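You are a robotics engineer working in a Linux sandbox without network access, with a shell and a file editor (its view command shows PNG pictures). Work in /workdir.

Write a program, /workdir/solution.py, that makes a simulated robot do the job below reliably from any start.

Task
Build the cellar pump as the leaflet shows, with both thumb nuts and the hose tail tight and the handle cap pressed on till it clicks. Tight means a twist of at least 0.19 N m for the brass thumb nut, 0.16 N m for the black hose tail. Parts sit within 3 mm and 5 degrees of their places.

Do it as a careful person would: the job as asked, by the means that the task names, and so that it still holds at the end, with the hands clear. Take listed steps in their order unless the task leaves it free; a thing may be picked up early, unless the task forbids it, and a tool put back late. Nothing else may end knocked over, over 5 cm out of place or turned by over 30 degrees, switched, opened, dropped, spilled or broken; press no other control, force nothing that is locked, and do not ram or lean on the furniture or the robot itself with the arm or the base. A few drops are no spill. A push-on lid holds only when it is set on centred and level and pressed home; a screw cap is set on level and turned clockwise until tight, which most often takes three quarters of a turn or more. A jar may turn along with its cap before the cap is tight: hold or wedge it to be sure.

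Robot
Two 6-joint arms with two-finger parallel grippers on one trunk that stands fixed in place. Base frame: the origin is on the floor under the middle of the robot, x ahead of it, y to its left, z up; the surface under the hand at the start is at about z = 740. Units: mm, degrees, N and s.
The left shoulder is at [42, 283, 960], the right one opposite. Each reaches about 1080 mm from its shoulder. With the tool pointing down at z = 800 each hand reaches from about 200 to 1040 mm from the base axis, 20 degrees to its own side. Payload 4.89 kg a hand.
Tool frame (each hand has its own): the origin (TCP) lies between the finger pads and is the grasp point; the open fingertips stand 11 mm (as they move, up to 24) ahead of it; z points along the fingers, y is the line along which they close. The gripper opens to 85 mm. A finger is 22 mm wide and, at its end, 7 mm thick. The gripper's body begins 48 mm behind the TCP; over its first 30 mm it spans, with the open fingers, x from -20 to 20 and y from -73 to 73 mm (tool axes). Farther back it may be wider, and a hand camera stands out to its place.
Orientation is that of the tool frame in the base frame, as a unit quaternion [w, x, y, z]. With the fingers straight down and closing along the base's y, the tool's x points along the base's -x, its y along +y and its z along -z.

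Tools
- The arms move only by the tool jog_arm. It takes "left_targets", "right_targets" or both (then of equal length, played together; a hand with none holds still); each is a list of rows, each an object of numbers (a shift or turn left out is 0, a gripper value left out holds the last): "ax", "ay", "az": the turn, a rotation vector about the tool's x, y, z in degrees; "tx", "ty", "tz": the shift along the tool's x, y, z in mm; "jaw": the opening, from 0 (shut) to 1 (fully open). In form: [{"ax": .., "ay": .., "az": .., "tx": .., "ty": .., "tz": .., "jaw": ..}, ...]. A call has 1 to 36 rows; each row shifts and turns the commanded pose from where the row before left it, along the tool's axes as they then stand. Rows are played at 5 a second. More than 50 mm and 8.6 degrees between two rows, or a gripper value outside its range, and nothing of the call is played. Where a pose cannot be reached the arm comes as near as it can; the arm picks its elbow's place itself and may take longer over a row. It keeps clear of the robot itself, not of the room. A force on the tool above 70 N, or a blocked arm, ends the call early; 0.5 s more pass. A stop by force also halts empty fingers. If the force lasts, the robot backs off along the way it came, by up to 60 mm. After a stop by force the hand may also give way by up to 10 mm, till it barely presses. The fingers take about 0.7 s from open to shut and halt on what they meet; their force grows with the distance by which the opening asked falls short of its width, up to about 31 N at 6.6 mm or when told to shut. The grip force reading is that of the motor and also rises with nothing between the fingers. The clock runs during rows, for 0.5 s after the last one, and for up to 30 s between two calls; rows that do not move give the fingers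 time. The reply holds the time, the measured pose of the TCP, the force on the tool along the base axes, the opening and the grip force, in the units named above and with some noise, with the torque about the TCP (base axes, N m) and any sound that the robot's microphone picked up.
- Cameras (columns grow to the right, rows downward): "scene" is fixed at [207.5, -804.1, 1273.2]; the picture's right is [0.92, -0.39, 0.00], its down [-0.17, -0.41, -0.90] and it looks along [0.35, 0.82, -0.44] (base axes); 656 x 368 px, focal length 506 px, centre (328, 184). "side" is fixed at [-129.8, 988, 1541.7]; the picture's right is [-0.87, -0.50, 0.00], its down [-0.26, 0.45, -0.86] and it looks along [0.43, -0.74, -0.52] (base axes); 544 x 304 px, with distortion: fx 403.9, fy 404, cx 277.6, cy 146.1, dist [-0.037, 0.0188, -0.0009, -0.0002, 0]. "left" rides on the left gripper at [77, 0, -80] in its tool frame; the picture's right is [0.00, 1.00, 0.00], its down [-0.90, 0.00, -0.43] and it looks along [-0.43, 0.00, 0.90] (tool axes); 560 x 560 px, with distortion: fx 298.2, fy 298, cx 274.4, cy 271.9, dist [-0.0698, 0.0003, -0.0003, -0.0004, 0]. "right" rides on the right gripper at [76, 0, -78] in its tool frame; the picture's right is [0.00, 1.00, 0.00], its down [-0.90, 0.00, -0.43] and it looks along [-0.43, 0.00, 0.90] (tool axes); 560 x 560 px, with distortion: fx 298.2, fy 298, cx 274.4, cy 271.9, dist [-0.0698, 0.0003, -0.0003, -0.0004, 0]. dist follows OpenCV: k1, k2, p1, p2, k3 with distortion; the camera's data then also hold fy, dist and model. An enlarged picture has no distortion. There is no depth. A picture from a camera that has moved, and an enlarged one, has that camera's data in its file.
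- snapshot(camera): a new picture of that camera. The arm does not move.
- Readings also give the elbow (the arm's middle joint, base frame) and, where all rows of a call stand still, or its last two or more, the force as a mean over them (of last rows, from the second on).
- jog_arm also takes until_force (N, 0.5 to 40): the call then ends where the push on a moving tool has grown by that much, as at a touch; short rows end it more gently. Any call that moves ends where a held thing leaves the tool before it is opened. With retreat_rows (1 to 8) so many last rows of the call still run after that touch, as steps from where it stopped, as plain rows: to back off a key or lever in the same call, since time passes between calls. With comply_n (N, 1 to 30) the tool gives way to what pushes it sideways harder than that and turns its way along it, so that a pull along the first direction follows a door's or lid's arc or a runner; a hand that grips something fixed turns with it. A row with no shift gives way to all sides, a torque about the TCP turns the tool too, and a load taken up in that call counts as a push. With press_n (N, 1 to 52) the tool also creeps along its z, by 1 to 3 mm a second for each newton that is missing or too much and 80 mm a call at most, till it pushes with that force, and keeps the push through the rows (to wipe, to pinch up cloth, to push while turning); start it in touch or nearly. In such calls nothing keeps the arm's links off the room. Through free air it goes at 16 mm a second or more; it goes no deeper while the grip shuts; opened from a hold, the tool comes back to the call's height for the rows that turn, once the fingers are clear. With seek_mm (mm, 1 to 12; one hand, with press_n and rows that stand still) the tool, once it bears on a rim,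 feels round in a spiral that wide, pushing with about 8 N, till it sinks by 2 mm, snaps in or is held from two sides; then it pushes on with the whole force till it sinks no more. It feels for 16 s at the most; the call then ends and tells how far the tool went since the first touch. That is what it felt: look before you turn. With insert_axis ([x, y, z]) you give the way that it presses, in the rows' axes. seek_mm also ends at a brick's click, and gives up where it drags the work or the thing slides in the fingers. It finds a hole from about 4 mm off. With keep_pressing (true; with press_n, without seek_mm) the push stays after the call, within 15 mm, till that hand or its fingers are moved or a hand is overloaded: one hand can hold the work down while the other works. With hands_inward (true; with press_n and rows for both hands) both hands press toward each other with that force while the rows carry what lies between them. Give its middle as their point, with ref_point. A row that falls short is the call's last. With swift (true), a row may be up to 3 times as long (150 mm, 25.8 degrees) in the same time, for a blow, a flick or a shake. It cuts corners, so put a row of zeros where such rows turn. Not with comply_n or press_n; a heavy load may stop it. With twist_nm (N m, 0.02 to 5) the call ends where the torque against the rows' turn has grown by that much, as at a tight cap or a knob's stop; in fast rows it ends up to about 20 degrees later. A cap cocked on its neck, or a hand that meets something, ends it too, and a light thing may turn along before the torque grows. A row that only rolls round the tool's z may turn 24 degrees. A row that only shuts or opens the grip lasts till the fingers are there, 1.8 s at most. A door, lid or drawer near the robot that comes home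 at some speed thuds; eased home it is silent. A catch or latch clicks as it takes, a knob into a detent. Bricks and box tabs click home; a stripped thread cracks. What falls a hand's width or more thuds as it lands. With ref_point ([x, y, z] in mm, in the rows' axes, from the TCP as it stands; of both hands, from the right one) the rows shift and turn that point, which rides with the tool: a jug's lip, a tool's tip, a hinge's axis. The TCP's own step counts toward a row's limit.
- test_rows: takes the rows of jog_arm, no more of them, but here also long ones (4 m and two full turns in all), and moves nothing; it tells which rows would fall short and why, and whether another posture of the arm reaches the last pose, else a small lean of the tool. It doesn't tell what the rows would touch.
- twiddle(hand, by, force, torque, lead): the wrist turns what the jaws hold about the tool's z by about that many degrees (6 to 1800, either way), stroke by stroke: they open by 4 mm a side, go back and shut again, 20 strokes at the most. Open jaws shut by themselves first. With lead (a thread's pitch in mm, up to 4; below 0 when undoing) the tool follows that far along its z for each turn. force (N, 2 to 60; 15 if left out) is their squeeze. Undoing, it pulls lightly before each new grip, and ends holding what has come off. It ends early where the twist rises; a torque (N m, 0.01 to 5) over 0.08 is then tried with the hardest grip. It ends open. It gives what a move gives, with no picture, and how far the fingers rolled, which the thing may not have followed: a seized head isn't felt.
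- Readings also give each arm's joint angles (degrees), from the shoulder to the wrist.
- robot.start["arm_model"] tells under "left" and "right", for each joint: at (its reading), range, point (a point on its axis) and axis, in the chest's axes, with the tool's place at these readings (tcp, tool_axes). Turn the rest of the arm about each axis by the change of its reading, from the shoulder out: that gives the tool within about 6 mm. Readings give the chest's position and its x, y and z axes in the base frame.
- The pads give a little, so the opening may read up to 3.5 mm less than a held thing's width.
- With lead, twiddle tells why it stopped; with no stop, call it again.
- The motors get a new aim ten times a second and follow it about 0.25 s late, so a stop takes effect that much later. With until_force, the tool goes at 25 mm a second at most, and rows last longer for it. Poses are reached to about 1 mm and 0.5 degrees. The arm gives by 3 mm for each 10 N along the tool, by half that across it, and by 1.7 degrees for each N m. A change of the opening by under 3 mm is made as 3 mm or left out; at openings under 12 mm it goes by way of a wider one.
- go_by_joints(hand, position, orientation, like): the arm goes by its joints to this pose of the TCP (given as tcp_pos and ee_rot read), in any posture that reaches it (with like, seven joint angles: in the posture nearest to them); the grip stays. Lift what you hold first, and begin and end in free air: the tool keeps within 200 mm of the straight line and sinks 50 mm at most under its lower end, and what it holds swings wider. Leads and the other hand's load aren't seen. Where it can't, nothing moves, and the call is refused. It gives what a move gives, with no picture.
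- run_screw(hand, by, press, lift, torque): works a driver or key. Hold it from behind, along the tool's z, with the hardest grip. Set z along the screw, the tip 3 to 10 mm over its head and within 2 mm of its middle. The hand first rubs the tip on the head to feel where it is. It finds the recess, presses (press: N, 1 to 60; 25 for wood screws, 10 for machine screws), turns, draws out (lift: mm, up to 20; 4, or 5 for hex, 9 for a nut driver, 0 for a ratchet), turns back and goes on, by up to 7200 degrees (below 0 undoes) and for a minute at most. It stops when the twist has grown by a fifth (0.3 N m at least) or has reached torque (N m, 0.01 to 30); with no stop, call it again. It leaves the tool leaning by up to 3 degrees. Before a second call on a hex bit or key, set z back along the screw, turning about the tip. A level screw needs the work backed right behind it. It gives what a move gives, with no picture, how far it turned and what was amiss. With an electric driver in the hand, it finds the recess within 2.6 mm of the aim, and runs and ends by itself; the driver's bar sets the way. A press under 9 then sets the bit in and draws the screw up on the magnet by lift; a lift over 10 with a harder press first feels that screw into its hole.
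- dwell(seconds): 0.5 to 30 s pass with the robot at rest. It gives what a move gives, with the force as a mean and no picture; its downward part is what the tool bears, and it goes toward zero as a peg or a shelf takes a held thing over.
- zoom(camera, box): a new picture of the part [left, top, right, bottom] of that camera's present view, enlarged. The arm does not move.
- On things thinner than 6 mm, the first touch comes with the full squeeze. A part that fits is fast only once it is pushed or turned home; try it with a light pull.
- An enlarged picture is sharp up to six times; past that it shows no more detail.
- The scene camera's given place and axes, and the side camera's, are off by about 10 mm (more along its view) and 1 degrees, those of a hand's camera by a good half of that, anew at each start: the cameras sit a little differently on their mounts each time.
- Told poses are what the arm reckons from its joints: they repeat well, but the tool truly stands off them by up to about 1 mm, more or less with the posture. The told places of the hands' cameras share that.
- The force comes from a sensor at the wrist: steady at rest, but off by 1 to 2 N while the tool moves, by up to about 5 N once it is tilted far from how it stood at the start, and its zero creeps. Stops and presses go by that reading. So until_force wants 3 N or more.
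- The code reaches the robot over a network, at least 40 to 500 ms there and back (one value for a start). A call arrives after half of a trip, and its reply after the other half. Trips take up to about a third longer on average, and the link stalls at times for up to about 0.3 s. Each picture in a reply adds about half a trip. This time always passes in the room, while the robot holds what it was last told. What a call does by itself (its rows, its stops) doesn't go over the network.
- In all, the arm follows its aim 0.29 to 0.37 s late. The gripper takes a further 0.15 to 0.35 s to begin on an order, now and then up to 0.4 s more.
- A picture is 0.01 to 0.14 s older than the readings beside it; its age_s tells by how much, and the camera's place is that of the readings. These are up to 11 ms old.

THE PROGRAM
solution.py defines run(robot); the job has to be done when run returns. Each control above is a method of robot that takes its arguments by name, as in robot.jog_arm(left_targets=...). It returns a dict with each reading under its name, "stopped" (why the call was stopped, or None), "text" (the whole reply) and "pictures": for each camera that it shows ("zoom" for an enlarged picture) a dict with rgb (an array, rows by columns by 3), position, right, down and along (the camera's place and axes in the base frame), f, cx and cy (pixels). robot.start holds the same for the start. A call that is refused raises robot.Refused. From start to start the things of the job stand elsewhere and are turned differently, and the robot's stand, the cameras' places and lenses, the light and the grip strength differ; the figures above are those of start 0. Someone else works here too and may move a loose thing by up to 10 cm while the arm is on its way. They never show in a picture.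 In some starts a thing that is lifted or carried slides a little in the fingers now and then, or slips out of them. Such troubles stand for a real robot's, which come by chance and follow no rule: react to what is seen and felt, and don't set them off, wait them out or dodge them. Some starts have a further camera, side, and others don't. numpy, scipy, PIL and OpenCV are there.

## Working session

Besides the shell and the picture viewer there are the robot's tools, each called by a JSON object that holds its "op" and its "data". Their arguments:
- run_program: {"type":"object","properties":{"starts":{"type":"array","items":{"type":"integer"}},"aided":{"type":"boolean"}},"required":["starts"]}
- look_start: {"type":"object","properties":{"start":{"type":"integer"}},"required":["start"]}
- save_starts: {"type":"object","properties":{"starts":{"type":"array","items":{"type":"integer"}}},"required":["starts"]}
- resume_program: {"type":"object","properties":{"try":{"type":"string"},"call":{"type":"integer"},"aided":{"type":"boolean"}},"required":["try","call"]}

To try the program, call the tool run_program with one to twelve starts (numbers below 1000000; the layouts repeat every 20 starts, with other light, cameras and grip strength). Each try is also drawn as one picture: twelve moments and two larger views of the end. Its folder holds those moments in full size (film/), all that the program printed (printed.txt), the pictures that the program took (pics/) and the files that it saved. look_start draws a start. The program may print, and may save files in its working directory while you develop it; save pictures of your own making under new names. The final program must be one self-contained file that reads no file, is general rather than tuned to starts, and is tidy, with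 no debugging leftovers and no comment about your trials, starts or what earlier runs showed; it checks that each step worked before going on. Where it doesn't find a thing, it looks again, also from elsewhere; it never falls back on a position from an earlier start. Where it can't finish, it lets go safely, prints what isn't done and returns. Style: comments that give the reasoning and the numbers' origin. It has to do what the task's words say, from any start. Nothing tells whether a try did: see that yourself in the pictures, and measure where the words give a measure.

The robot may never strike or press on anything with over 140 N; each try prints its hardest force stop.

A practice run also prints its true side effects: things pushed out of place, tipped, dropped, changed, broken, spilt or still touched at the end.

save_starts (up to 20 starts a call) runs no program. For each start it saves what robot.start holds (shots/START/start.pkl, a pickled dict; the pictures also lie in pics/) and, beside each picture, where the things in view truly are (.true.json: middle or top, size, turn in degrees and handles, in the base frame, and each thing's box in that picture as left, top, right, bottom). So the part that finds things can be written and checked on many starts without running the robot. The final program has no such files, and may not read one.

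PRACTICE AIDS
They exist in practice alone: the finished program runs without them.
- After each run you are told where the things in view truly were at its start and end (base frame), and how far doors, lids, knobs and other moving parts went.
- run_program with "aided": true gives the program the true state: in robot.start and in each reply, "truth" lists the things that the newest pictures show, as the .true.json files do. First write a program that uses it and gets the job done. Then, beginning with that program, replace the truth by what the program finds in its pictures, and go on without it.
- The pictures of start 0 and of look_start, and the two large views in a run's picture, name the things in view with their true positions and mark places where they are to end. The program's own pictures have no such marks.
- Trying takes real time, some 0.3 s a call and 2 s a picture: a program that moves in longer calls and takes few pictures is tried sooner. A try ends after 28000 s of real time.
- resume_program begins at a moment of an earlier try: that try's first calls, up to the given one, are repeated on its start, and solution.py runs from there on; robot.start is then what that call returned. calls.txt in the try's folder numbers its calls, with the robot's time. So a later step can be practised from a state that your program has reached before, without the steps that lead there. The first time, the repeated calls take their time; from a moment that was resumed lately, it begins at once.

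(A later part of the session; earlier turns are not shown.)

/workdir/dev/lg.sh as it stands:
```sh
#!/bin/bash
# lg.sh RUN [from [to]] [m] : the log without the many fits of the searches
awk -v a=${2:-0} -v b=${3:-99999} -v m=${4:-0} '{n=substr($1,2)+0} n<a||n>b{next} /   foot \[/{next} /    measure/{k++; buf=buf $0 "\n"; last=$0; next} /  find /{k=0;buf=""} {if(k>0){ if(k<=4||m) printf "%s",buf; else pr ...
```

```bash
cd /workdir/dev; ./lg.sh 039_start61 108 123 | cut -c1-170; echo; ./lg.sh 039_start72 101 113 | cut -c1-170; echo; ./lg.sh 039_start60 103 114 | cut -c1-170; echo 038; ./lg.sh 038_start61 112 127 | cut -c1-170
```

```text
#109 241s closed 30.4 0.0 [0.2 0.3 0.4] [693. 55.2 786.8]
#111 245s survey left [-0.06 -0.01 -0.53] [-0.1 0.01 0.05] 0.59
#111 245s measure sealing ring [ 0.37 -0.79 94.48] [-0.97 -0.31] -0.31 [0.67]
#111 245s held sealing ring 0.67 [0.5 0.22 0.54] [-0.96 -0.42 -0. ]
#111 245s off [ 0.07 0.35 -45.48] 1.02 grasp [-0.44 -0.5 25.85] [-0.01 0.01 -1. ]
#116 253s lowered True [ 0.45 -0.52 22.59] [-0.1 -0.1 1.1] [-0.01 0.02 -0.04]
#117 255s lowered True [ 0.15 -0.52 23.59] [-1.1 1.4 6.9] [ 0.02 0.06 -0.04]
#119 258s survey left [ 0.09 0.83 -1.34] [-0.07 -0. 0.08] 0.44
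#119 258s measure sealing ring [-1.02 1.13 52.24] [3.63 2.52] 2.26 [0.69]
#119 258s measure sealing ring [-1.01 1.11 52.26] [3.6 2.56] 2.25 [0.7]
#119 258s measure sealing ring [-1.01 1.08 52.31] [3.55 2.53] 2.23 [0.7]
#119 258s sits sealing ring 0.7 [-1.01 1.11 3.26] [3.6 2.56 0. ]
#119 258s measure sealing ring [-1.01 1.52 51.76] [4.27 1.68] 0.19 [0.68] (+26)
#119 258s held sealing ring 0.68 [-1.17 2.89 -5.14] [4.24 1.41 0.02]
#122 266s survey left [ 0.18 0.07 -0.58] [-0.1 0.01 0.11] 0.53
#123 266s survey right [-0.75 -0.71 -0.43] [-0.02 0.01 0.11] 0.46
#123 266s measure sealing ring [-1.17 -2.69 71.65] [-12.96 1.25] -0.57 [0.17 0.02] (+26)
#123 266s held sealing ring 0.17 [ 0.43 -6.31 -20.23] [-17.14 0. -0.31]
#123 266s PRINT With the sealing ring: the sealing ring is not seen in the fingers.

#101 259s survey right [ 0.92 -0.2 -1.31] [-0.06 -0.05 0.01] 0.69
#101 259s measure impeller [-0.48 -0.17 34.73] [0.29 0.1 ] 0.77 [0.58]
#101 259s measure impeller [-0.48 -0.19 34.8 ] [0.31 0.11] 0.77 [0.58]
#101 259s measure impeller [-0.49 -0.23 34.89] [0.32 0.11] 0.79 [0.58]
#101 259s sits impeller 0.58 [-0.48 -0.19 0.8 ] [ 0.31 0.11 -0. ]
#101 259s #### checkpoint 3 cpu 45.89 real 374
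#101 259s grip left [842.99 105.25 786.62 -0.05 0.08 89.91] merit 4.6 (0,) [29.0, 17]
#104 267s find sealing ring 0.89 (array([-150.38, 132.98, 11.99]), 0)
#106 273s measure sealing ring [-150.41 132.55 7.96] [0.06 0.03] 0.16 [0.87]
#106 273s measure sealing ring [-150.41 132.55 7.96] [0.06 0.03] 0.16 [0.87]
#106 273s measure sealing ring [-150.41 132.65 7.96] [-0.16 0.01] -0.05 [0.64 0.8 ]
#111 283s closed 29.9 0.1 [ 0.1 -1.2 0.2] [843.4 105.8 786.4]
#113 288s survey left [ 0.29 -0.1 -0.91] [-0. -0.06 -0.07] 0.58
#113 288s measure sealing ring [ 0.5 -3.87 82.05] [-16.8 -0.23] -89.96 [0.16] (+25)
#113 288s held sealing ring 0.12 [ 0.77 0.22 -7.04] [ 0.16 -2.31 -0. ]
#113 288s PRINT With the sealing ring: the sealing ring is not seen in the fingers.

#104 257s survey left [-0.07 -0. -0.13] [-0.08 -0.02 0.06] 0.59
#104 257s measure sealing ring [-0.28 -0.7 93. ] [1.27 0.3 ] -0.03 [0.73]
#104 257s held sealing ring 0.73 [-0.04 0.01 0.04] [ 1.18 0.06 -0. ]
#104 257s off [ -0.26 -0.57 -44. ] 1.3 grasp [-0.04 0.04 25.83] [ 0.02 -0. -1. ]
#106 262s lowered True [-0.44 0.35 24.4 ] [0.4 1.1 1.9] [-0.11 0.07 0. ]
#107 266s lowered True [ 0.16 -0.15 5.3 ] [0.2 0.5 1.9] [-0.13 0.03 0.02]
#109 267s survey left [-0.96 0.22 -0.46] [-0.11 -0. 0.04] 0.45
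#109 267s measure sealing ring [-1.75 -0.56 49.86] [ 2.62 -0.22] 4.95 [0.42]
#109 267s measure sealing ring [-1.77 -0.64 49.95] [ 2.5 -0.12] 4.96 [0.42]
#109 267s measure sealing ring [-1.77 -0.66 50.02] [ 2.5 -0.1] 5.03 [0.42]
#109 267s sits sealing ring 0.42 [-1.77 -0.66 1.02] [ 2.5 -0.1 -0. ]
#109 267s measure sealing ring [-1.03 -3.5 43.09] [-12.77 -1.06] 2.94 [0.25] (+25)
#109 267s held sealing ring 0.4 [-2.71 0.23 -4.57] [ 2.5 0.11 -0. ]
#111 272s survey left [-1.12 0.25 -0.29] [-0.04 -0.06 0.04] 0.6
#111 272s measure sealing ring [-3.02 -1.02 47.68] [-1.54 0.05] 8.62 [0.34]
#111 272s measure sealing ring [-2.91 -0.86 51.77] [ 4. -0.71] 8.49 [0.35]
#111 272s measure sealing ring [-1.39 -0.5 51.92] [ 4.6 -0.67] 3.9 [0.28]
#111 272s sits sealing ring 0.35 [-2.91 -0.86 2.77] [ 4. -0.71 -0. ]
#113 276s survey left [-1.11 0.21 -0.24] [-0.04 -0.06 0.03] 0.6
#114 276s survey right [-1.59 0.27 -0.31] [ 0.06 -0.02 0.06] 0.53
#114 276s measure sealing ring [-3.47 -1.38 49.18] [-0.66 3.61] 7.26 [0.33 0.27]
#114 276s measure sealing ring [-6.19 -2.27 51.22] [-1.92 10.72] 11.04 [0.8 0.77]
#114 276s measure sealing ring [-3.96 -2.36 52.34] [-1.78 10.1 ] 8.17 [0.25 0.64]
#114 276s sits sealing ring 0.8 [-6.19 -2.27 2.22] [-1.92 10.72 0. ]
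#114 276s CHECK False gap 23.2
#114 276s TRUTH sealing ring {'centre': [558.0, 12.0, 808.0], 'yaw': -80.0, 'tilt': 11, 'foot_top_z': [798.0, 817.0]}
#114 276s TRUTH impeller {'centre': [560.0, 6.0, 807.0], 'yaw': -90.0, 'tilt': 0, 'foot_top_z': [786.0, 829.0]}
#114 276s PRINT With the sealing ring: the sealing ring is not on its seat.
038
#114 257s find sealing ring 0.85 (array([-149.95, 133.28, 11.88]), 0)
#116 262s measure sealing ring [-150.21 133.42 7.89] [-0.05 -0.03] -0.01 [0.86]
#116 262s measure sealing ring [-149.98 133.28 8.25] [-0.22 -0.24] 0.01 [0.73 0.82]
#121 270s closed 28.8 0.1 [ 0. 0. -0.3] [693.2 55.1 787.4]
#123 275s survey left [-0.02 -0.12 -0.56] [-0.1 -0.02 0.08] 0.61
#123 275s measure sealing ring [ 0.03 0.24 93.95] [ 0.91 -0.07] -60.04 [0.77]
#123 275s held sealing ring 0.77 [-0.18 0.2 0.04] [0.26 0.51 0. ]
#123 275s off [ -0.33 -0.08 -44.95] 0.91 grasp [ 0.12 -0.08 26.52] [ 0. -0. -1.]
#125 281s lowered True [ 0.39 -0.08 -0.45] [0.1 0.2 0.9] [ 0.05 -0.02 0.01]
#127 284s survey left [ 0.01 -0.27 -0.77] [-0.01 -0.03 0.13] 0.59
#127 284s measure sealing ring [-0.09 0.09 48.8 ] [0.68 0.25] -59.71 [0.78]
#127 284s measure sealing ring [-0.09 0.07 48.83] [0.65 0.24] -59.71 [0.78]
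#127 284s measure sealing ring [-0.09 0.06 48.86] [0.61 0.25] -59.72 [0.78]
#127 284s sits sealing ring 0.78 [-0.1 -0.05 -0.14] [ 0.09 0.66 -0. ]
#127 284s CHECK True gap 22.8
#127 284s TRUTH sealing ring {'centre': [559.0, -95.0, 805.0], 'yaw': -150.0, 'tilt': 1, 'foot_top_z': [800.0, 810.0]}
#127 284s TRUTH impeller {'centre': [560.0, -95.0, 807.0], 'yaw': 30.0, 'tilt': 0, 'foot_top_z': [786.0, 829.0]}
#127 284s #### checkpoint 4 cpu 61.24 real 508
#127 284s grip right [559.44 -95.07 827.64 0.25 -0.61 0.15] merit 3.43
```

```bash
cd /workdir; ls; ls dev dev/old; wc -l dev/p*.py dev/y_*.py; ls runs | tail -30
```

```text
dev
pics
runs
shots
solution.py
start0
dev:
build.py
cal5.pkl
cal6.pkl
cal7.pkl
devlib.py
dims.py
dims2.py
harness.py
head.py
lg.sh
lib0.py
mock.py
mont.py
old
p1_geom.py
p2_parts.py
p3_vision.py
p4_hand.py
p5_bench.py
p6_find.py
p7_screw.py
p8_job.py
sub.py
t_detect.py
t_find.py
t_grip.py
t_lost.py
t_nut.py
t_refind.py
tq.sh
view.py
x
x_arm.py
y_seal.py

dev/old:
head.py
p1_geom.py
p3_vision.py
p6_job_v1.py
solution_final_a.py
solution_run023.py
v10
v2
v3
v4
v5
v6
v7
v8
v9
y_drop.py
y_hold.py
y_inside.py
y_nuts.py
y_nutx.py
y_rest.py
y_seal_cycles.py
   222 dev/p1_geom.py
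   140 dev/p2_parts.py
   279 dev/p3_vision.py
   239 dev/p4_hand.py
   344 dev/p5_bench.py
   180 dev/p6_find.py
   130 dev/p7_screw.py
   511 dev/p8_job.py
    31 dev/y_seal.py
  2076 total
036_start50
036_start52
036_start55
036_start60
036_start61
036_start62
036_start63
036_start64
036_start65
037_start64
038_start60
038_start61
038_start62
038_start63
038_start64
038_start65
038_start66
038_start67
038_start68
038_start69
038_start71
038_start72
039_start60
039_start61
039_start63
039_start65
039_start66
039_start69
039_start72
039_start73
```

```bash
cd /workdir/dev; cat p8_job.py
```

```text
# ------------------------------------------------------------------ picking up

# Held more than the first of these many degrees off its axis, a piece is set down and taken anew;
# more than the second, it is passed to the other hand.
ASLANT, ACROSS = 20, 50


class Picker(Finder):
    """Gets a piece into a hand, held along its axis."""

    def grips_along(self, piece, leans=(0,)):
        """The ways to take a piece from above: (merit, tool pose in its frame, its width there).
        The low seal has no height to spare."""
        heights = (0,) if piece.part is SEAL else (0, 1.5, 3, 4.5)
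        return [(-1.5 * higher, tool_at(0, 0, piece.tip + higher, yaw=spin) @ turn(y=lean)
                 @ shift(z=-tip_depth(piece.width)), piece.width)
                for spin, lean, higher in product(piece.spins, leans, heights)]

    def grips_within(self, piece, leans):
        """The ways to take the seal from whichever face is up. A leaning tool has only a corner of
        each pad in the bore, which is then wider for them; the camera is on the high side."""
        face = np.eye(4) if piece.pose[2, 2] > 0 else SEAL.flipped(np.eye(4))
        grips = []
        for spin, lean, higher in product(np.arange(0, 360, 7.5), leans, (0, 1.2)):
            corner, share = np.copysign(11, lean), abs(lean) / 45
            width = piece.width + 4.5 * share
            grips.append((-3 * higher, face @ tool_at(0, 0, piece.tip + higher, yaw=spin) @ shift(x=(share - 1) * corner)
                          @ turn(y=lean) @ shift(x=corner, z=-tip_depth(width)), width))
        return grips

    def grips_across(self, piece):
        """The ways to take one that lies, by its lower end. The camera should be at that end, out of
        the other hand's way. One that is upside down is taken aslant, from any side."""
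        down = place(inv(piece.pose), piece.pose[:3, 3] - UP)
        ways = (((-40, -47), range(0, 360, 30), (0, -4, -8)) if down[2] > 0.7
                else ((0, -12, 12, -24, 24), (0, -15, 15), (0,)))
        grips = []
        for rank, (height, width, deepest) in enumerate(CROSS_GRIPS.get(piece.part, ())):
            for lean, roll, offset, share, yaw in product(*ways, (1, 0.7, 0.4, 0.2), (0, 180)):
                grip = (shift(z=height + offset) @ turn(z=heading(down) + roll) @ turn(y=90 + lean) @ turn(z=yaw)
                        @ shift(z=share * deepest - tip_depth(width)))
                # The fingertips should pass its axis by 4 mm, where it is deepest between them.
                past = min(4, share * deepest + max(lean, 0) / 10)
                if distance(fingers(round(width + 1)), place(inv(grip), piece.part.skin)).min() > -0.2:
                    merit = 2 * (past + share) - abs(lean) / 8 + 3 * (yaw > 0) - 4 * rank + offset / 4
                    grips.append((merit, grip, width))
        return grips

    def grips_beside(self, piece, held, gap):
        """The ways to take a piece along its axis while a hand has it at this grip: (merit, grip).
        With its pads across the giver's, the taker sets right what those left open."""
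        giver = [Placed(fingers(round(gap)) + WRIST, held)]
        rooms = [(distance(giver, place(grip, gripper_skin(piece.opened(width)))).min(), merit, grip)
                 for merit, grip, width in self.grips_along(piece)]
        return [(merit + 2 * min(room, 7) + 3 * abs(grip[:3, 0] @ held[:3, 1]), grip)
                for room, merit, grip in rooms if room > 1]

    def mounting_pose(self, hand, piece, grasp):
        """The tool's pose that puts the piece on its seat, turned as suits the hand best, and its merit."""
        seat = self.foot @ piece.seat
        if norm(piece.seat[:2, 3]):
            spins = [self.broadside(piece) - posture(seat @ inv(grasp))[5]]
        else:
            spins = np.arange(0, 360, piece.part.period or 15)
        points = gripper_skin(piece.opened(piece.width, tight=True))
        pump = [Placed(self.pump(), self.foot)]
        mouth = place(shift(z=piece.entry + HOVER) @ seat, piece.part.few * [1, 1, 0])
        best = -np.inf, None
        for spin in spins:
            goal = seat @ turn(z=spin) @ inv(grasp)
            merit = min(self.room(place(shift(z=3) @ goal, points), [piece]), 12) - abs(posture(goal)[5]) / 60
            if merit > best[0] and hand.reach(goal) is not None:
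                merit -= 6 * hidden(pump, mouth, hand.eye(shift(z=piece.entry + HOVER) @ goal)).mean()
                best = best_of([best, (merit, goal)])
        return best

    def broadside(self, piece):
        """The tool's yaw that has both fingers beside the motor and the camera on the outside."""
        return heading(self.foot[:3, :3] @ -piece.seat[:3, 3])

    def roomy(self, piece, grips, tight):
        """Those of the grips for which there is room, the best first: (merit, hand, grip, width, the
        opening on the way there)."""
        threaded = piece.twist and self.seated(piece, piece.pose, piece.play)
        choices = []
        for merit, grip, width in grips:
            goal, gap = piece.pose @ grip, piece.opened(width, tight)
            lean = angle(goal[:3, 2], -UP)
            if lean > 55 or threaded and abs(wrap(posture(goal)[5] - self.broadside(piece))) > 10:
                continue
            # The open fingers end higher up than those that have shut on it.
            room = self.room(place(goal, gripper_skin(round(width))), [piece], 6) + 1
            for back in (0, 25, 50) if room > 0.4 else ():
                room = self.room(place(goal @ shift(z=-back), gripper_skin(gap)), [piece], room)
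            for hand in self.hands:
                side = hand.sign * (goal[1, 3] - self.foot[1, 3])
                if room > 0.4 and side > -170:
                    choices.append((merit + 2 * room - abs(posture(goal)[5]) / 60 - lean / 10 + 3 * np.tanh(side / 100),
                                    hand, grip, width, gap))
        return best_first(choices)

    def usable(self, piece, hand, grip):
        """Whether a hand can reach a grip, and see the piece on its way there."""
        points, others = place(piece.pose, piece.part.few), self.others(piece)
        return all(hand.reach(T) is not None and hidden(others, points, hand.eye(T)).mean() < 0.35
                   for T in (piece.pose @ grip, self.approach(piece, hand, grip)))

    def choose_grip(self, piece, tight=False):
        """The best hand, grip, width and opening to take a piece with; None if there are none."""
        if piece.part is SEAL or angle(piece.pose[:3, 2], UP) < 50:
            stages = [(0,), (-12, 12)]  # a leaning tool reaches 50 mm farther
            if piece.part is SEAL:  # taken aslant by its underside, it can be handed over
                stages = [*stages, (28,), (43,)][::1 if piece.pose[2, 2] > 0 else -1]
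            for leans in stages:
                grips = (self.grips_within if piece.part is SEAL else self.grips_along)(piece, leans)
                for merit, hand, grip, *openings in self.roomy(piece, grips, tight):
                    if self.usable(piece, hand, grip) and (
                            not piece.part.period or self.mounting_pose(hand, piece, inv(grip))[0] > 1):
                        log('  grip', hand.side, posture(piece.pose @ grip), 'merit', merit, leans, openings)
                        return hand, grip, *openings
        else:
            # One that lies should leave the other hand room; if it does not, it is still taken to a freer place.
            usable = (choice for choice in self.roomy(piece, self.grips_across(piece), tight)
                      if self.usable(piece, *choice[1:3]))
            choices = [(merit + best_of([(-20,), *self.grips_beside(piece, grip, width)])[0], hand, grip, width, gap)
                       for merit, hand, grip, width, gap in islice(usable, 20)]
            log('  grip across', [(round(c[0], 1), c[1].side, posture(piece.pose @ c[2]), c[3:]) for c in best_first(choices)[:1]], 'of', len(choices))
            if choices:
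                return best_of(choices)[1:]
        return None if tight else self.choose_grip(piece, tight=True)

    def approach(self, piece, hand, grip):
        """The pose from which the fingers feel their way to a grip: 15 mm short of the piece, and
        above the ceiling if the arm reaches that high."""
        goal = piece.pose @ grip
        short = max(35, 15 + tip_depth(0) - place(inv(grip), piece.part.skin)[:, 2].min())
        lowest = place(goal, gripper_skin(50))[:, 2].min()
        high = goal @ shift(z=-max(short, (lowest - self.ceiling()) / goal[2, 2]))
        return high if hand.reach(high) is not None else goal @ shift(z=-short)

    def measure_near(self, piece, at, view):
        """Fits a piece to a close view, in which a wide search may settle on the rim next to the right one."""
        return best_of(self.measure(piece, at, [view], reach, FREE) for reach in (1.5, 3.0))

    def close_on(self, hand, piece, at, grip, width, view):
        """From behind the grip: comes round the piece that was seen at this pose, looks again and shuts.
        The seal leaves the fingers little room, so they enter it only after that look."""
        short = shift(z=-9 * (piece.part is SEAL))
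        goal = at @ grip @ short
        back = (inv(goal) @ hand.tool)[2, 3]
        if hand.feel(6, (goal @ shift(z=back + 10), 5), (goal, 5)) and norm((inv(goal) @ hand.tool)[:3, 3]) > 3:
            raise Trouble(f'the fingers met something on their way to the {piece.name}')
        near = hand.look(place(at, piece.part.skin))
        support, seen = self.measure_near(piece, at, near)
        if support < FAINT or piece.part.apart(seen, at)[0] > 7:
            raise Trouble(f'the {piece.name} has moved')
        _, at = self.measure(piece, seen, [view, near], 1.5, FREE)
        if angle(at[:3, 2], UP) < 3:  # then it stands flat
            at = about(place(at, piece.part.middle), swing(at[:3, 2], UP)) @ at
        hand.settle(at @ grip @ short, 0.45 if piece.part is SEAL else 1.0)
        if piece.part is SHAFT and angle(grip[:3, 2], -UP) > 45:
            hand.feel(4, (shift(z=-4) @ hand.aim, 0.8))  # only fingertips on the ground get under its middle
        if piece.part is SEAL:
            hand.feel(4, (at @ grip, 1.5))
            hand.jaws(width)
            caught = (inv(at @ grip) @ hand.tool)[2, 3] > -2.5
        else:
            hand.jaws(0)
            caught = hand.holds(width)
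        log('  closed', hand.gap, hand.squeeze, hand.force, hand.tool[:3, 3])
        if not caught:
            raise Trouble(f'the fingers missed the {piece.name}')
        # The pads draw it into the middle between them.
        grasp = inv(hand.tool) @ at
        pinch = place(grasp @ grip, UP * (tip_depth(width) - 5))
        grasp = shift(y=-pinch[1]) @ about(pinch, swing(grasp[:3, 2], grasp[:3, 2] * [1, 0, 1])) @ grasp
        piece.hand, piece.grasp, piece.span = hand, grasp, hand.gap
        piece.rest, piece.fitted, piece.carried = None, False, True

    def look_from(self, point, count):
        """Brings the nearer hand's camera over a point, each time from another side. Gives that hand."""
        hand = self.hands[int(point[1] > self.foot[1, 3])]
        leans = [(0, 0), (0, -25), (-25 * hand.sign, 0), (25 * hand.sign, 0), (0, -25)]
        goals = [hand.camera_over(point, 260, *lean) for lean in leans[count:] + leans]
        self.travel(hand, next((goal for goal in goals if hand.reach(goal) is not None), goals[0]), 85)
        return hand

    def pick(self, piece):
        """Finds a piece, goes over it, finds it again from there, and shuts the fingers on it.
        One that turns out to be on its seat already is left there."""
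        if piece.rest is None:
            self.look_round(piece)
        piece.misses.append(place(piece.rest, piece.part.middle))  # unless the fingers get there
        for count in range(5):
            # What showed poorly from afar, or leaves no room for a grip, may have been mistaken.
            choice = self.choose_grip(piece) if count or piece.mark > SURE else None
            middle = place(piece.rest, piece.part.middle)
            if choice:
                hand, grip, width, gap = choice
                self.travel(hand, self.approach(piece, hand, grip), gap)
            else:
                hand = self.look_from(middle, count)
            spots = [middle] if choice else [middle + (x, y, 0) for x, y in product((-35, 0, 35), repeat=2)]
            sketch = Sketch(hand.look(piece.points(), 25 if choice else 60), hand)
            mark, T = self.find(piece, [sketch], spots, piece.last_seen is not None, [piece.rest])
            if mark < LIKELY:
                raise Trouble(f'the {piece.name} is not where it was')
            off, turned = piece.part.apart(T, piece.rest)
            piece.rest = piece.part.alike(T, piece.rest)
            if norm((T - self.foot @ piece.seat)[:2, 3]) < 14 and (piece.part is not CAP or self.clicked()):
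                if self.check(piece, [hand]):
                    return None
            if choice and off < 6 and turned < 8:
                piece.misses.pop()
                return self.close_on(hand, piece, piece.rest, grip, width, sketch.view)
        raise Trouble(f'no grip on the {piece.name} was found')

    def hand_over(self, piece):
        """Passes a piece that is held across or from below to the other hand, which takes it from above.
        The two tools meet in a V, high over the free front of the bench."""
        giver, taker = piece.hand, self.other(piece.hand)
        half = piece.slant() / 2
        meeting = shift(self.foot[0, 3] - 120, self.foot[1, 3], self.foot[2, 3] + 200)
        meeting[:3, :3] = Rotation.align_vectors([place(turn(x=way * giver.sign * half), UP) for way in (-1, 1)],
                                                 [-UP, piece.grasp[:3, 2]])[0].as_matrix()
        self.travel(giver, meeting)
        self.measure_held(piece, [giver.look(piece.points())])
        choices = [(merit - abs(posture(piece.pose @ grip)[5]) / 60, grip)
                   for merit, grip in self.grips_beside(piece, inv(piece.grasp), giver.gap)
                   if taker.reach(piece.pose @ grip) is not None]
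        if not choices:
            raise Trouble(f'the {piece.name} cannot be handed over')
        _, grip = best_of(choices)
        log('  hand over', posture(giver.tool), posture(piece.pose @ grip), max(c[0] for c in choices))
        ready = piece.pose @ grip @ shift(z=piece.tip - piece.part.height - 20)
        self.move(taker, ready @ shift(z=-70), piece.opened(piece.width))
        taker.go(ready, speed=0.5)
        view = taker.look(piece.points())
        support, at = self.measure_near(piece, piece.pose, view)
        if support < FAINT:
            raise Trouble(f'the other hand does not see the {piece.name}')
        self.close_on(taker, piece, at, grip, piece.width, view)
        giver.jaws(piece.opened(giver.gap + 4))
        taker.go(taker.aim @ shift(z=-60), speed=0.5)
        giver.go(giver.aim @ shift(z=-80), speed=0.5)

    def put_down(self, piece):
        """Sets what a hand holds on the nearest free part of the board, to take it anew."""
        hand = piece.hand
        upright = swing(piece.pose[:3, 2], UP) if piece.slant() < ACROSS else swing(hand.tool[:3, 2], -UP)
        tool = upright @ shift(*-hand.tool[:3, 3]) @ hand.tool
        points = np.vstack([gripper_skin(piece.opened(hand.gap)), place(piece.grasp, piece.part.skin)])
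        spots = [place(self.foot, (-hand.sign * x, y, 0)) for x in range(120, 281, 40) for y in range(-60, 141, 40)]
        goals = [shift(*spot + UP * (12 - place(tool, points)[:, 2].min())) @ turn(z=spin) @ tool
                 for spin, spot in product((0, -90, 90), spots)]
        goals.sort(key=lambda T: -self.room(place(T, points[::3]) * [1, 1, 0] + UP * (self.foot[2, 3] + 25)))
        goal = next((T for T in goals if hand.reach(T) is not None), goals[0])
        self.travel(hand, shift(z=self.ceiling() - self.foot[2, 3] - 12) @ goal)
        hand.feel(5, (goal, 5), (shift(z=-25) @ goal, 2))
        piece.release()
        hand.jaws(piece.opened(hand.gap), shift(z=100) @ hand.aim)


# ------------------------------------------------------------------ the job

# A piece comes to a halt this many mm over where it enters, as it may have slid down in the fingers.
HOVER = 14
ATTEMPTS = 8


class Job(Picker):
    """Builds the pump, step by step."""

    def align(self, piece, hands):
        """Brings the piece just over where it enters; gives the tool's pose when it is home."""
        hand = piece.hand
        for _ in range(4):
            views, offset = self.survey(hands, piece)
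            self.measure_held(piece, views, offset)
            held, seat = offset @ piece.pose, self.foot @ piece.seat
            if piece.slant() > ASLANT:
                raise Trouble(f'the {piece.name} has swung in the fingers')
            if piece.guide:  # that has some play of its own
                mouth = piece.seat[:3, 3] - piece.guide.seat[:3, 3]
                mouth[2] = min(mouth[2] + piece.entry, piece.guide.part.height)
                seat[:2, 3] = place(piece.guide.rest, mouth)[:2]
            goal = piece.part.alike(seat, held)
            home = inv(offset) @ goal @ inv(piece.grasp)
            off, turned = norm((goal - held)[:2, 3]), piece.part.apart(goal, held)[1]
            log('  off', (goal - held)[:3, 3], turned, 'grasp', piece.grasp[:3, 3], piece.grasp[:3, 2])
            if off < 3 and turned < 3:
                hand.settle(shift(z=piece.entry + 5) @ home, 0.45)
                return home
            hand.go(shift(z=piece.entry + HOVER) @ home, speed=0.3)
        raise Trouble(f'the {piece.name} does not hold still in the fingers')

    def lower(self, piece, home, seek):
        """Lowers the piece till it bears; tells whether that was at the height where it should."""
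        hand, low, high = piece.hand, piece.bears - 4, max(piece.bears + 2, piece.play)
        touched = hand.feel(6, (shift(z=low) @ home, 2))
        for force in (9, 12):
            left = hand.tool[2, 3] - home[2, 3]
            log('  lowered', touched, hand.tool[:3, 3] - home[:3, 3], hand.force, hand.torque)
            if not touched or left < high:
                break
            if left < piece.entry - 2:
                # It has entered and sticks: the hand yields to the push from the side and tries harder.
                yielded = shift(*hand.force[:2] * GIVE[:2]) @ hand.aim
                touched = hand.feel(force, (shift(z=home[2, 3] + low - yielded[2, 3]) @ yielded, 2))
            elif seek:
                hand.jog([STILL] * 5, press_n=9, seek_mm=4)
                touched, seek = hand.feel(force, (shift(z=home[2, 3] + low - hand.aim[2, 3]) @ hand.aim, 2)), False
        return touched and -2 < hand.tool[2, 3] - home[2, 3] < high

    def insert(self, piece, careful):
        """Puts a piece on the pump as far as it slides. The other hand's camera helps with the thin
        shaft, whose lean the hand's own cannot tell, and wherever a try has failed."""
        hand = piece.hand
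        _, home = self.mounting_pose(hand, piece, piece.grasp)
        if home is None:
            raise Trouble(f'the {piece.name} is held so that it cannot be put on')
        self.travel(hand, shift(z=piece.entry + HOVER) @ home)
        hands = [hand]
        for attempt in range(3):
            if len(hands) < 2 and (careful or attempt or piece.part is SHAFT):
                hands = self.watch(hand, place(piece.pose, piece.part.few * [1, 1, 0.3]))
            home = self.align(piece, hands)
            if self.lower(piece, home, seek=attempt > 0):
                return hands
            # The height was wrong, or the piece has slid in the fingers or out of them: the picture tells.
            views, offset = self.survey(hands, piece)
            if self.sits(piece, views, SURE) is not None:
                return hands
            self.measure_held(piece, views, offset)
            held = offset @ piece.pose
            if self.seated(piece, held, piece.bears):
                return hands
            hand.go(shift(z=(self.foot @ piece.seat - held)[2, 3] + piece.entry + HOVER) @ hand.aim, speed=0.2)
        raise Trouble(f'the {piece.name} does not go on')

    def press(self, piece):
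        """Presses the cap on, harder each time, till it clicks. The fingertips bear on its dome."""
        for force in (15, 28, 40, 52, None):
            if self.clicked():
                return
            if force:
                piece.hand.jog([STILL] * 6, press_n=force)
                log('  pressed', force, piece.hand.tool[:3, 3], piece.hand.force)
        raise Trouble(f'the {piece.name} does not click')

    def put_on(self, piece, careful):
        """Puts a piece that is in a hand on the pump, lets go of it and checks it."""
        hands = [piece.hand]
        if not self.seated(piece, piece.pose, max(piece.bears, piece.play)):
            if piece.slant() > ACROSS:
                self.hand_over(piece)
            for hand in self.hands:
                hand.clicked = False
            hands = self.insert(piece, careful)
        if piece.part is CAP:
            self.press(piece)
        hand = piece.hand
        piece.release()
        hand.jaws(piece.opened(piece.width, tight=True), shift(z=piece.part.height - piece.tip + 25) @ hand.aim)
        if not self.check(piece, hands):
            raise Trouble(f'the {piece.name} is not on its seat')

    def follow_thread(self, screwing):
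        """Looks where a piece is on its thread, and tells the screwing hand."""
        piece = screwing.piece
        views, offset = self.survey([screwing.hand], piece)
        T = self.sits(piece, views, LIKELY)
        if T is None:
            piece.lose()
            raise Trouble(f'the {piece.name} is not on its thread')
        piece.rest = T
        screwing.place((inv(offset) @ T)[:3, 3], (T - self.foot @ piece.seat)[2, 3])

    def hold_motor(self, hand, nut):
        """A hand comes aslant from the side away from a nut and keeps pressing the motor down. The edge
        of its fingertips bears 12 mm beyond the axis, which leaves the hand at the nut 15 mm of room."""
        motor = next(piece for piece in self.pieces if piece.part is MOTOR)
        away = -unit(self.foot[:3, :3] @ nut.seat[:3, 3] * [1, 1, 0])
        goal = tool_at(0, 0, 0, *45 * np.cross(UP, away)[:2], heading(-away))
        goal = shift(*place(motor.rest, UP * MOTOR.height) + 12 * away - place(goal, (11, 0, tip_depth(0)))) @ goal
        self.move(hand, shift(*40 * (away + UP)) @ goal)
        hand.jaws(0)
        if not hand.feel(4, (shift(z=6) @ goal, 5), (shift(z=-6) @ goal, 1.2)) or norm(hand.tool - goal) > 5:
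            raise Trouble('the motor was not felt where it was seen')
        # Under this load the arm also gives outward, by a sixth; it goes that much aslant to push straight down.
        way = unit([-1, 0, -6]) @ goal[:3, :3]
        hand.jog([STILL] * 6, press_n=45, insert_axis=way.tolist(), keep_pressing=True)
        log('  holding', hand.tool[:3, 3] - goal[:3, 3], hand.force, hand.torque)

    def tighten(self, screwing):
        """Tells whether a piece was brought to its twist. Against the seal's push a nut drags before it is
        down, and may work loose again, so the other hand takes that push meanwhile. In brisk strokes the
        fingers slip round a nut at 0.013 N m for each newton of their grip, in slow ones a fifth sooner.
        A weak grip needs the brisk ones; from a hard one they could strip the thread."""
        piece, helper = screwing.piece, self.other(screwing.hand)
        if piece.part is TAIL:
            return screwing.tighten(gentle=True)
        held = self.succeeds(piece.name, self.hold_motor, helper, piece)
        try:
            return screwing.tighten(gentle=held and screwing.hand.strength > 30)
        finally:
            helper.go(shift(z=15) @ helper.aim @ shift(z=-45), speed=0.3)
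            log('  let up', helper.tool[:3, 3], helper.force)
            self.park(helper)

    def screw_on(self, piece, tight):
        """Screws a piece down till the pictures show its thread nearly ended, and tightens it if asked.
        Tells whether it was felt to be tight."""
        # A nut is left to the hand on its side, so that the other can get at the motor.
        side = round((piece.rest - self.foot)[1, 3] / STUD) * tight
        nearest = sorted(self.hands, key=lambda hand: (-hand.sign * side, norm((hand.tool - piece.rest)[:3, 3])))
        able = [each for each in (Screwing(hand, piece, self.broadside(piece)) for hand in nearest) if each.in_reach()]
        if not able:
            raise Trouble(f'no hand can turn the {piece.name}')
        screwing, vain = able[0], 0
        self.travel(screwing.hand, screwing.above(), screwing.width + 10)
        self.follow_thread(screwing)
        screwing.come_down()
        while screwing.strokes_left() > 0:
            strokes, before = min(12, screwing.strokes_left()), screwing.left
            resists = screwing.spin(strokes)
            self.follow_thread(screwing)
            log('  run down', strokes, 'sunk', before - screwing.left, 'left', screwing.left)
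            stands = before - screwing.left < 0.3 * strokes * screwing.lead
            if (resists or stands) and screwing.left < 2:  # it bears already
                break
            vain += stands
            if vain == 3:
                raise Trouble(f'the thread does not take the {piece.name}')
        felt_tight = tight and self.tighten(screwing)
        screwing.let_go()
        self.follow_thread(screwing)
        if tight and not self.seated(piece, piece.rest):
            raise Trouble(f'the {piece.name} has jammed above its seat')
        return felt_tight

    def fit_piece(self, piece, careful):
        """Takes a piece and puts it on, unless it is there already, and screws it on if it has a thread."""
        if not piece.fitted and not piece.hand:
            self.pick(piece)
            if piece.hand and ASLANT < piece.slant() < ACROSS:
                self.put_down(piece)
                self.pick(piece)
        if piece.hand:
            self.put_on(piece, careful)
        # The motor rocks on the soft seal, so no nut is tightened till both are down.
        last = all(other.fitted for other in self.pieces if other.part is piece.part)
        piece.done = self.screw_on(piece, last) if piece.twist else True

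    def recover(self, piece, anew):
        """After a trouble: draws the empty hands back, and gives up a piece that has left the
        fingers or is guided by the pump. One that is held aslant, or with `anew` any, is set down."""
        if piece.pose is not None and not piece.fitted and (
                not piece.hand or not self.in_hand(piece)
                or self.seated(piece, piece.pose, max(piece.entry - 5, piece.bears))):
            piece.lose()
        for hand in self.hands:
            if hand is not piece.hand and hand.tool[2, 3] < self.foot[2, 3] + 260:
                hand.jaws(piece.opened(max(hand.gap, piece.wrench[1]), tight=True))
                hand.go(hand.eased(hand.aim @ shift(z=-70)), speed=0.4)
        if piece.hand and (anew or piece.slant() > ASLANT):
            self.put_down(piece)

    def succeeds(self, subject, action, *arguments):
        """Tries an action, and says what went wrong."""
        try:
            action(*arguments)
            return True
        except (Trouble, self.robot.Refused) as trouble:
            print(f'With the {subject}: {trouble}.')
            return False

    def step(self, piece):
        """One step of the leaflet, taken up again after each trouble."""
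        for attempt in range(ATTEMPTS):
            if self.succeeds(piece.name, self.fit_piece, piece, attempt > 0 and piece.hand is not None):
                return
            self.succeeds(piece.name, self.recover, piece, attempt % 2 == 1)
        raise Trouble(f'the {piece.name} failed {ATTEMPTS} times')

    def build(self):
        self.find_foot()
        for hand in self.hands:
            self.calibrate(hand)
        for piece in self.steps:
            self.step(piece)
            checkpoint(self, self.steps.index(piece) + 2 * (piece is self.steps[6] and piece.done))

    def leave(self):
        """Sets down what a hand may still hold, and takes both hands away from the pump."""
        for hand in self.hands if self.foot is not None else ():
            if self.held(hand):
                self.succeeds(f'{hand.side} hand', self.put_down, self.held(hand))
            self.succeeds(f'{hand.side} hand', self.park, hand)


def run(robot):
    job = Job(robot)
    try:
        job.build()
    except (Trouble, robot.Refused) as trouble:
        print(f'Stopped, as {trouble}.')
    job.leave()
    left = [f'{piece.name} (on, but not felt to be tight)' if piece.fitted else piece.name
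            for piece in job.pieces if not piece.done]
    print('Not done: ' + ', '.join(left) + '.' if left else 'The pump is built.')
```

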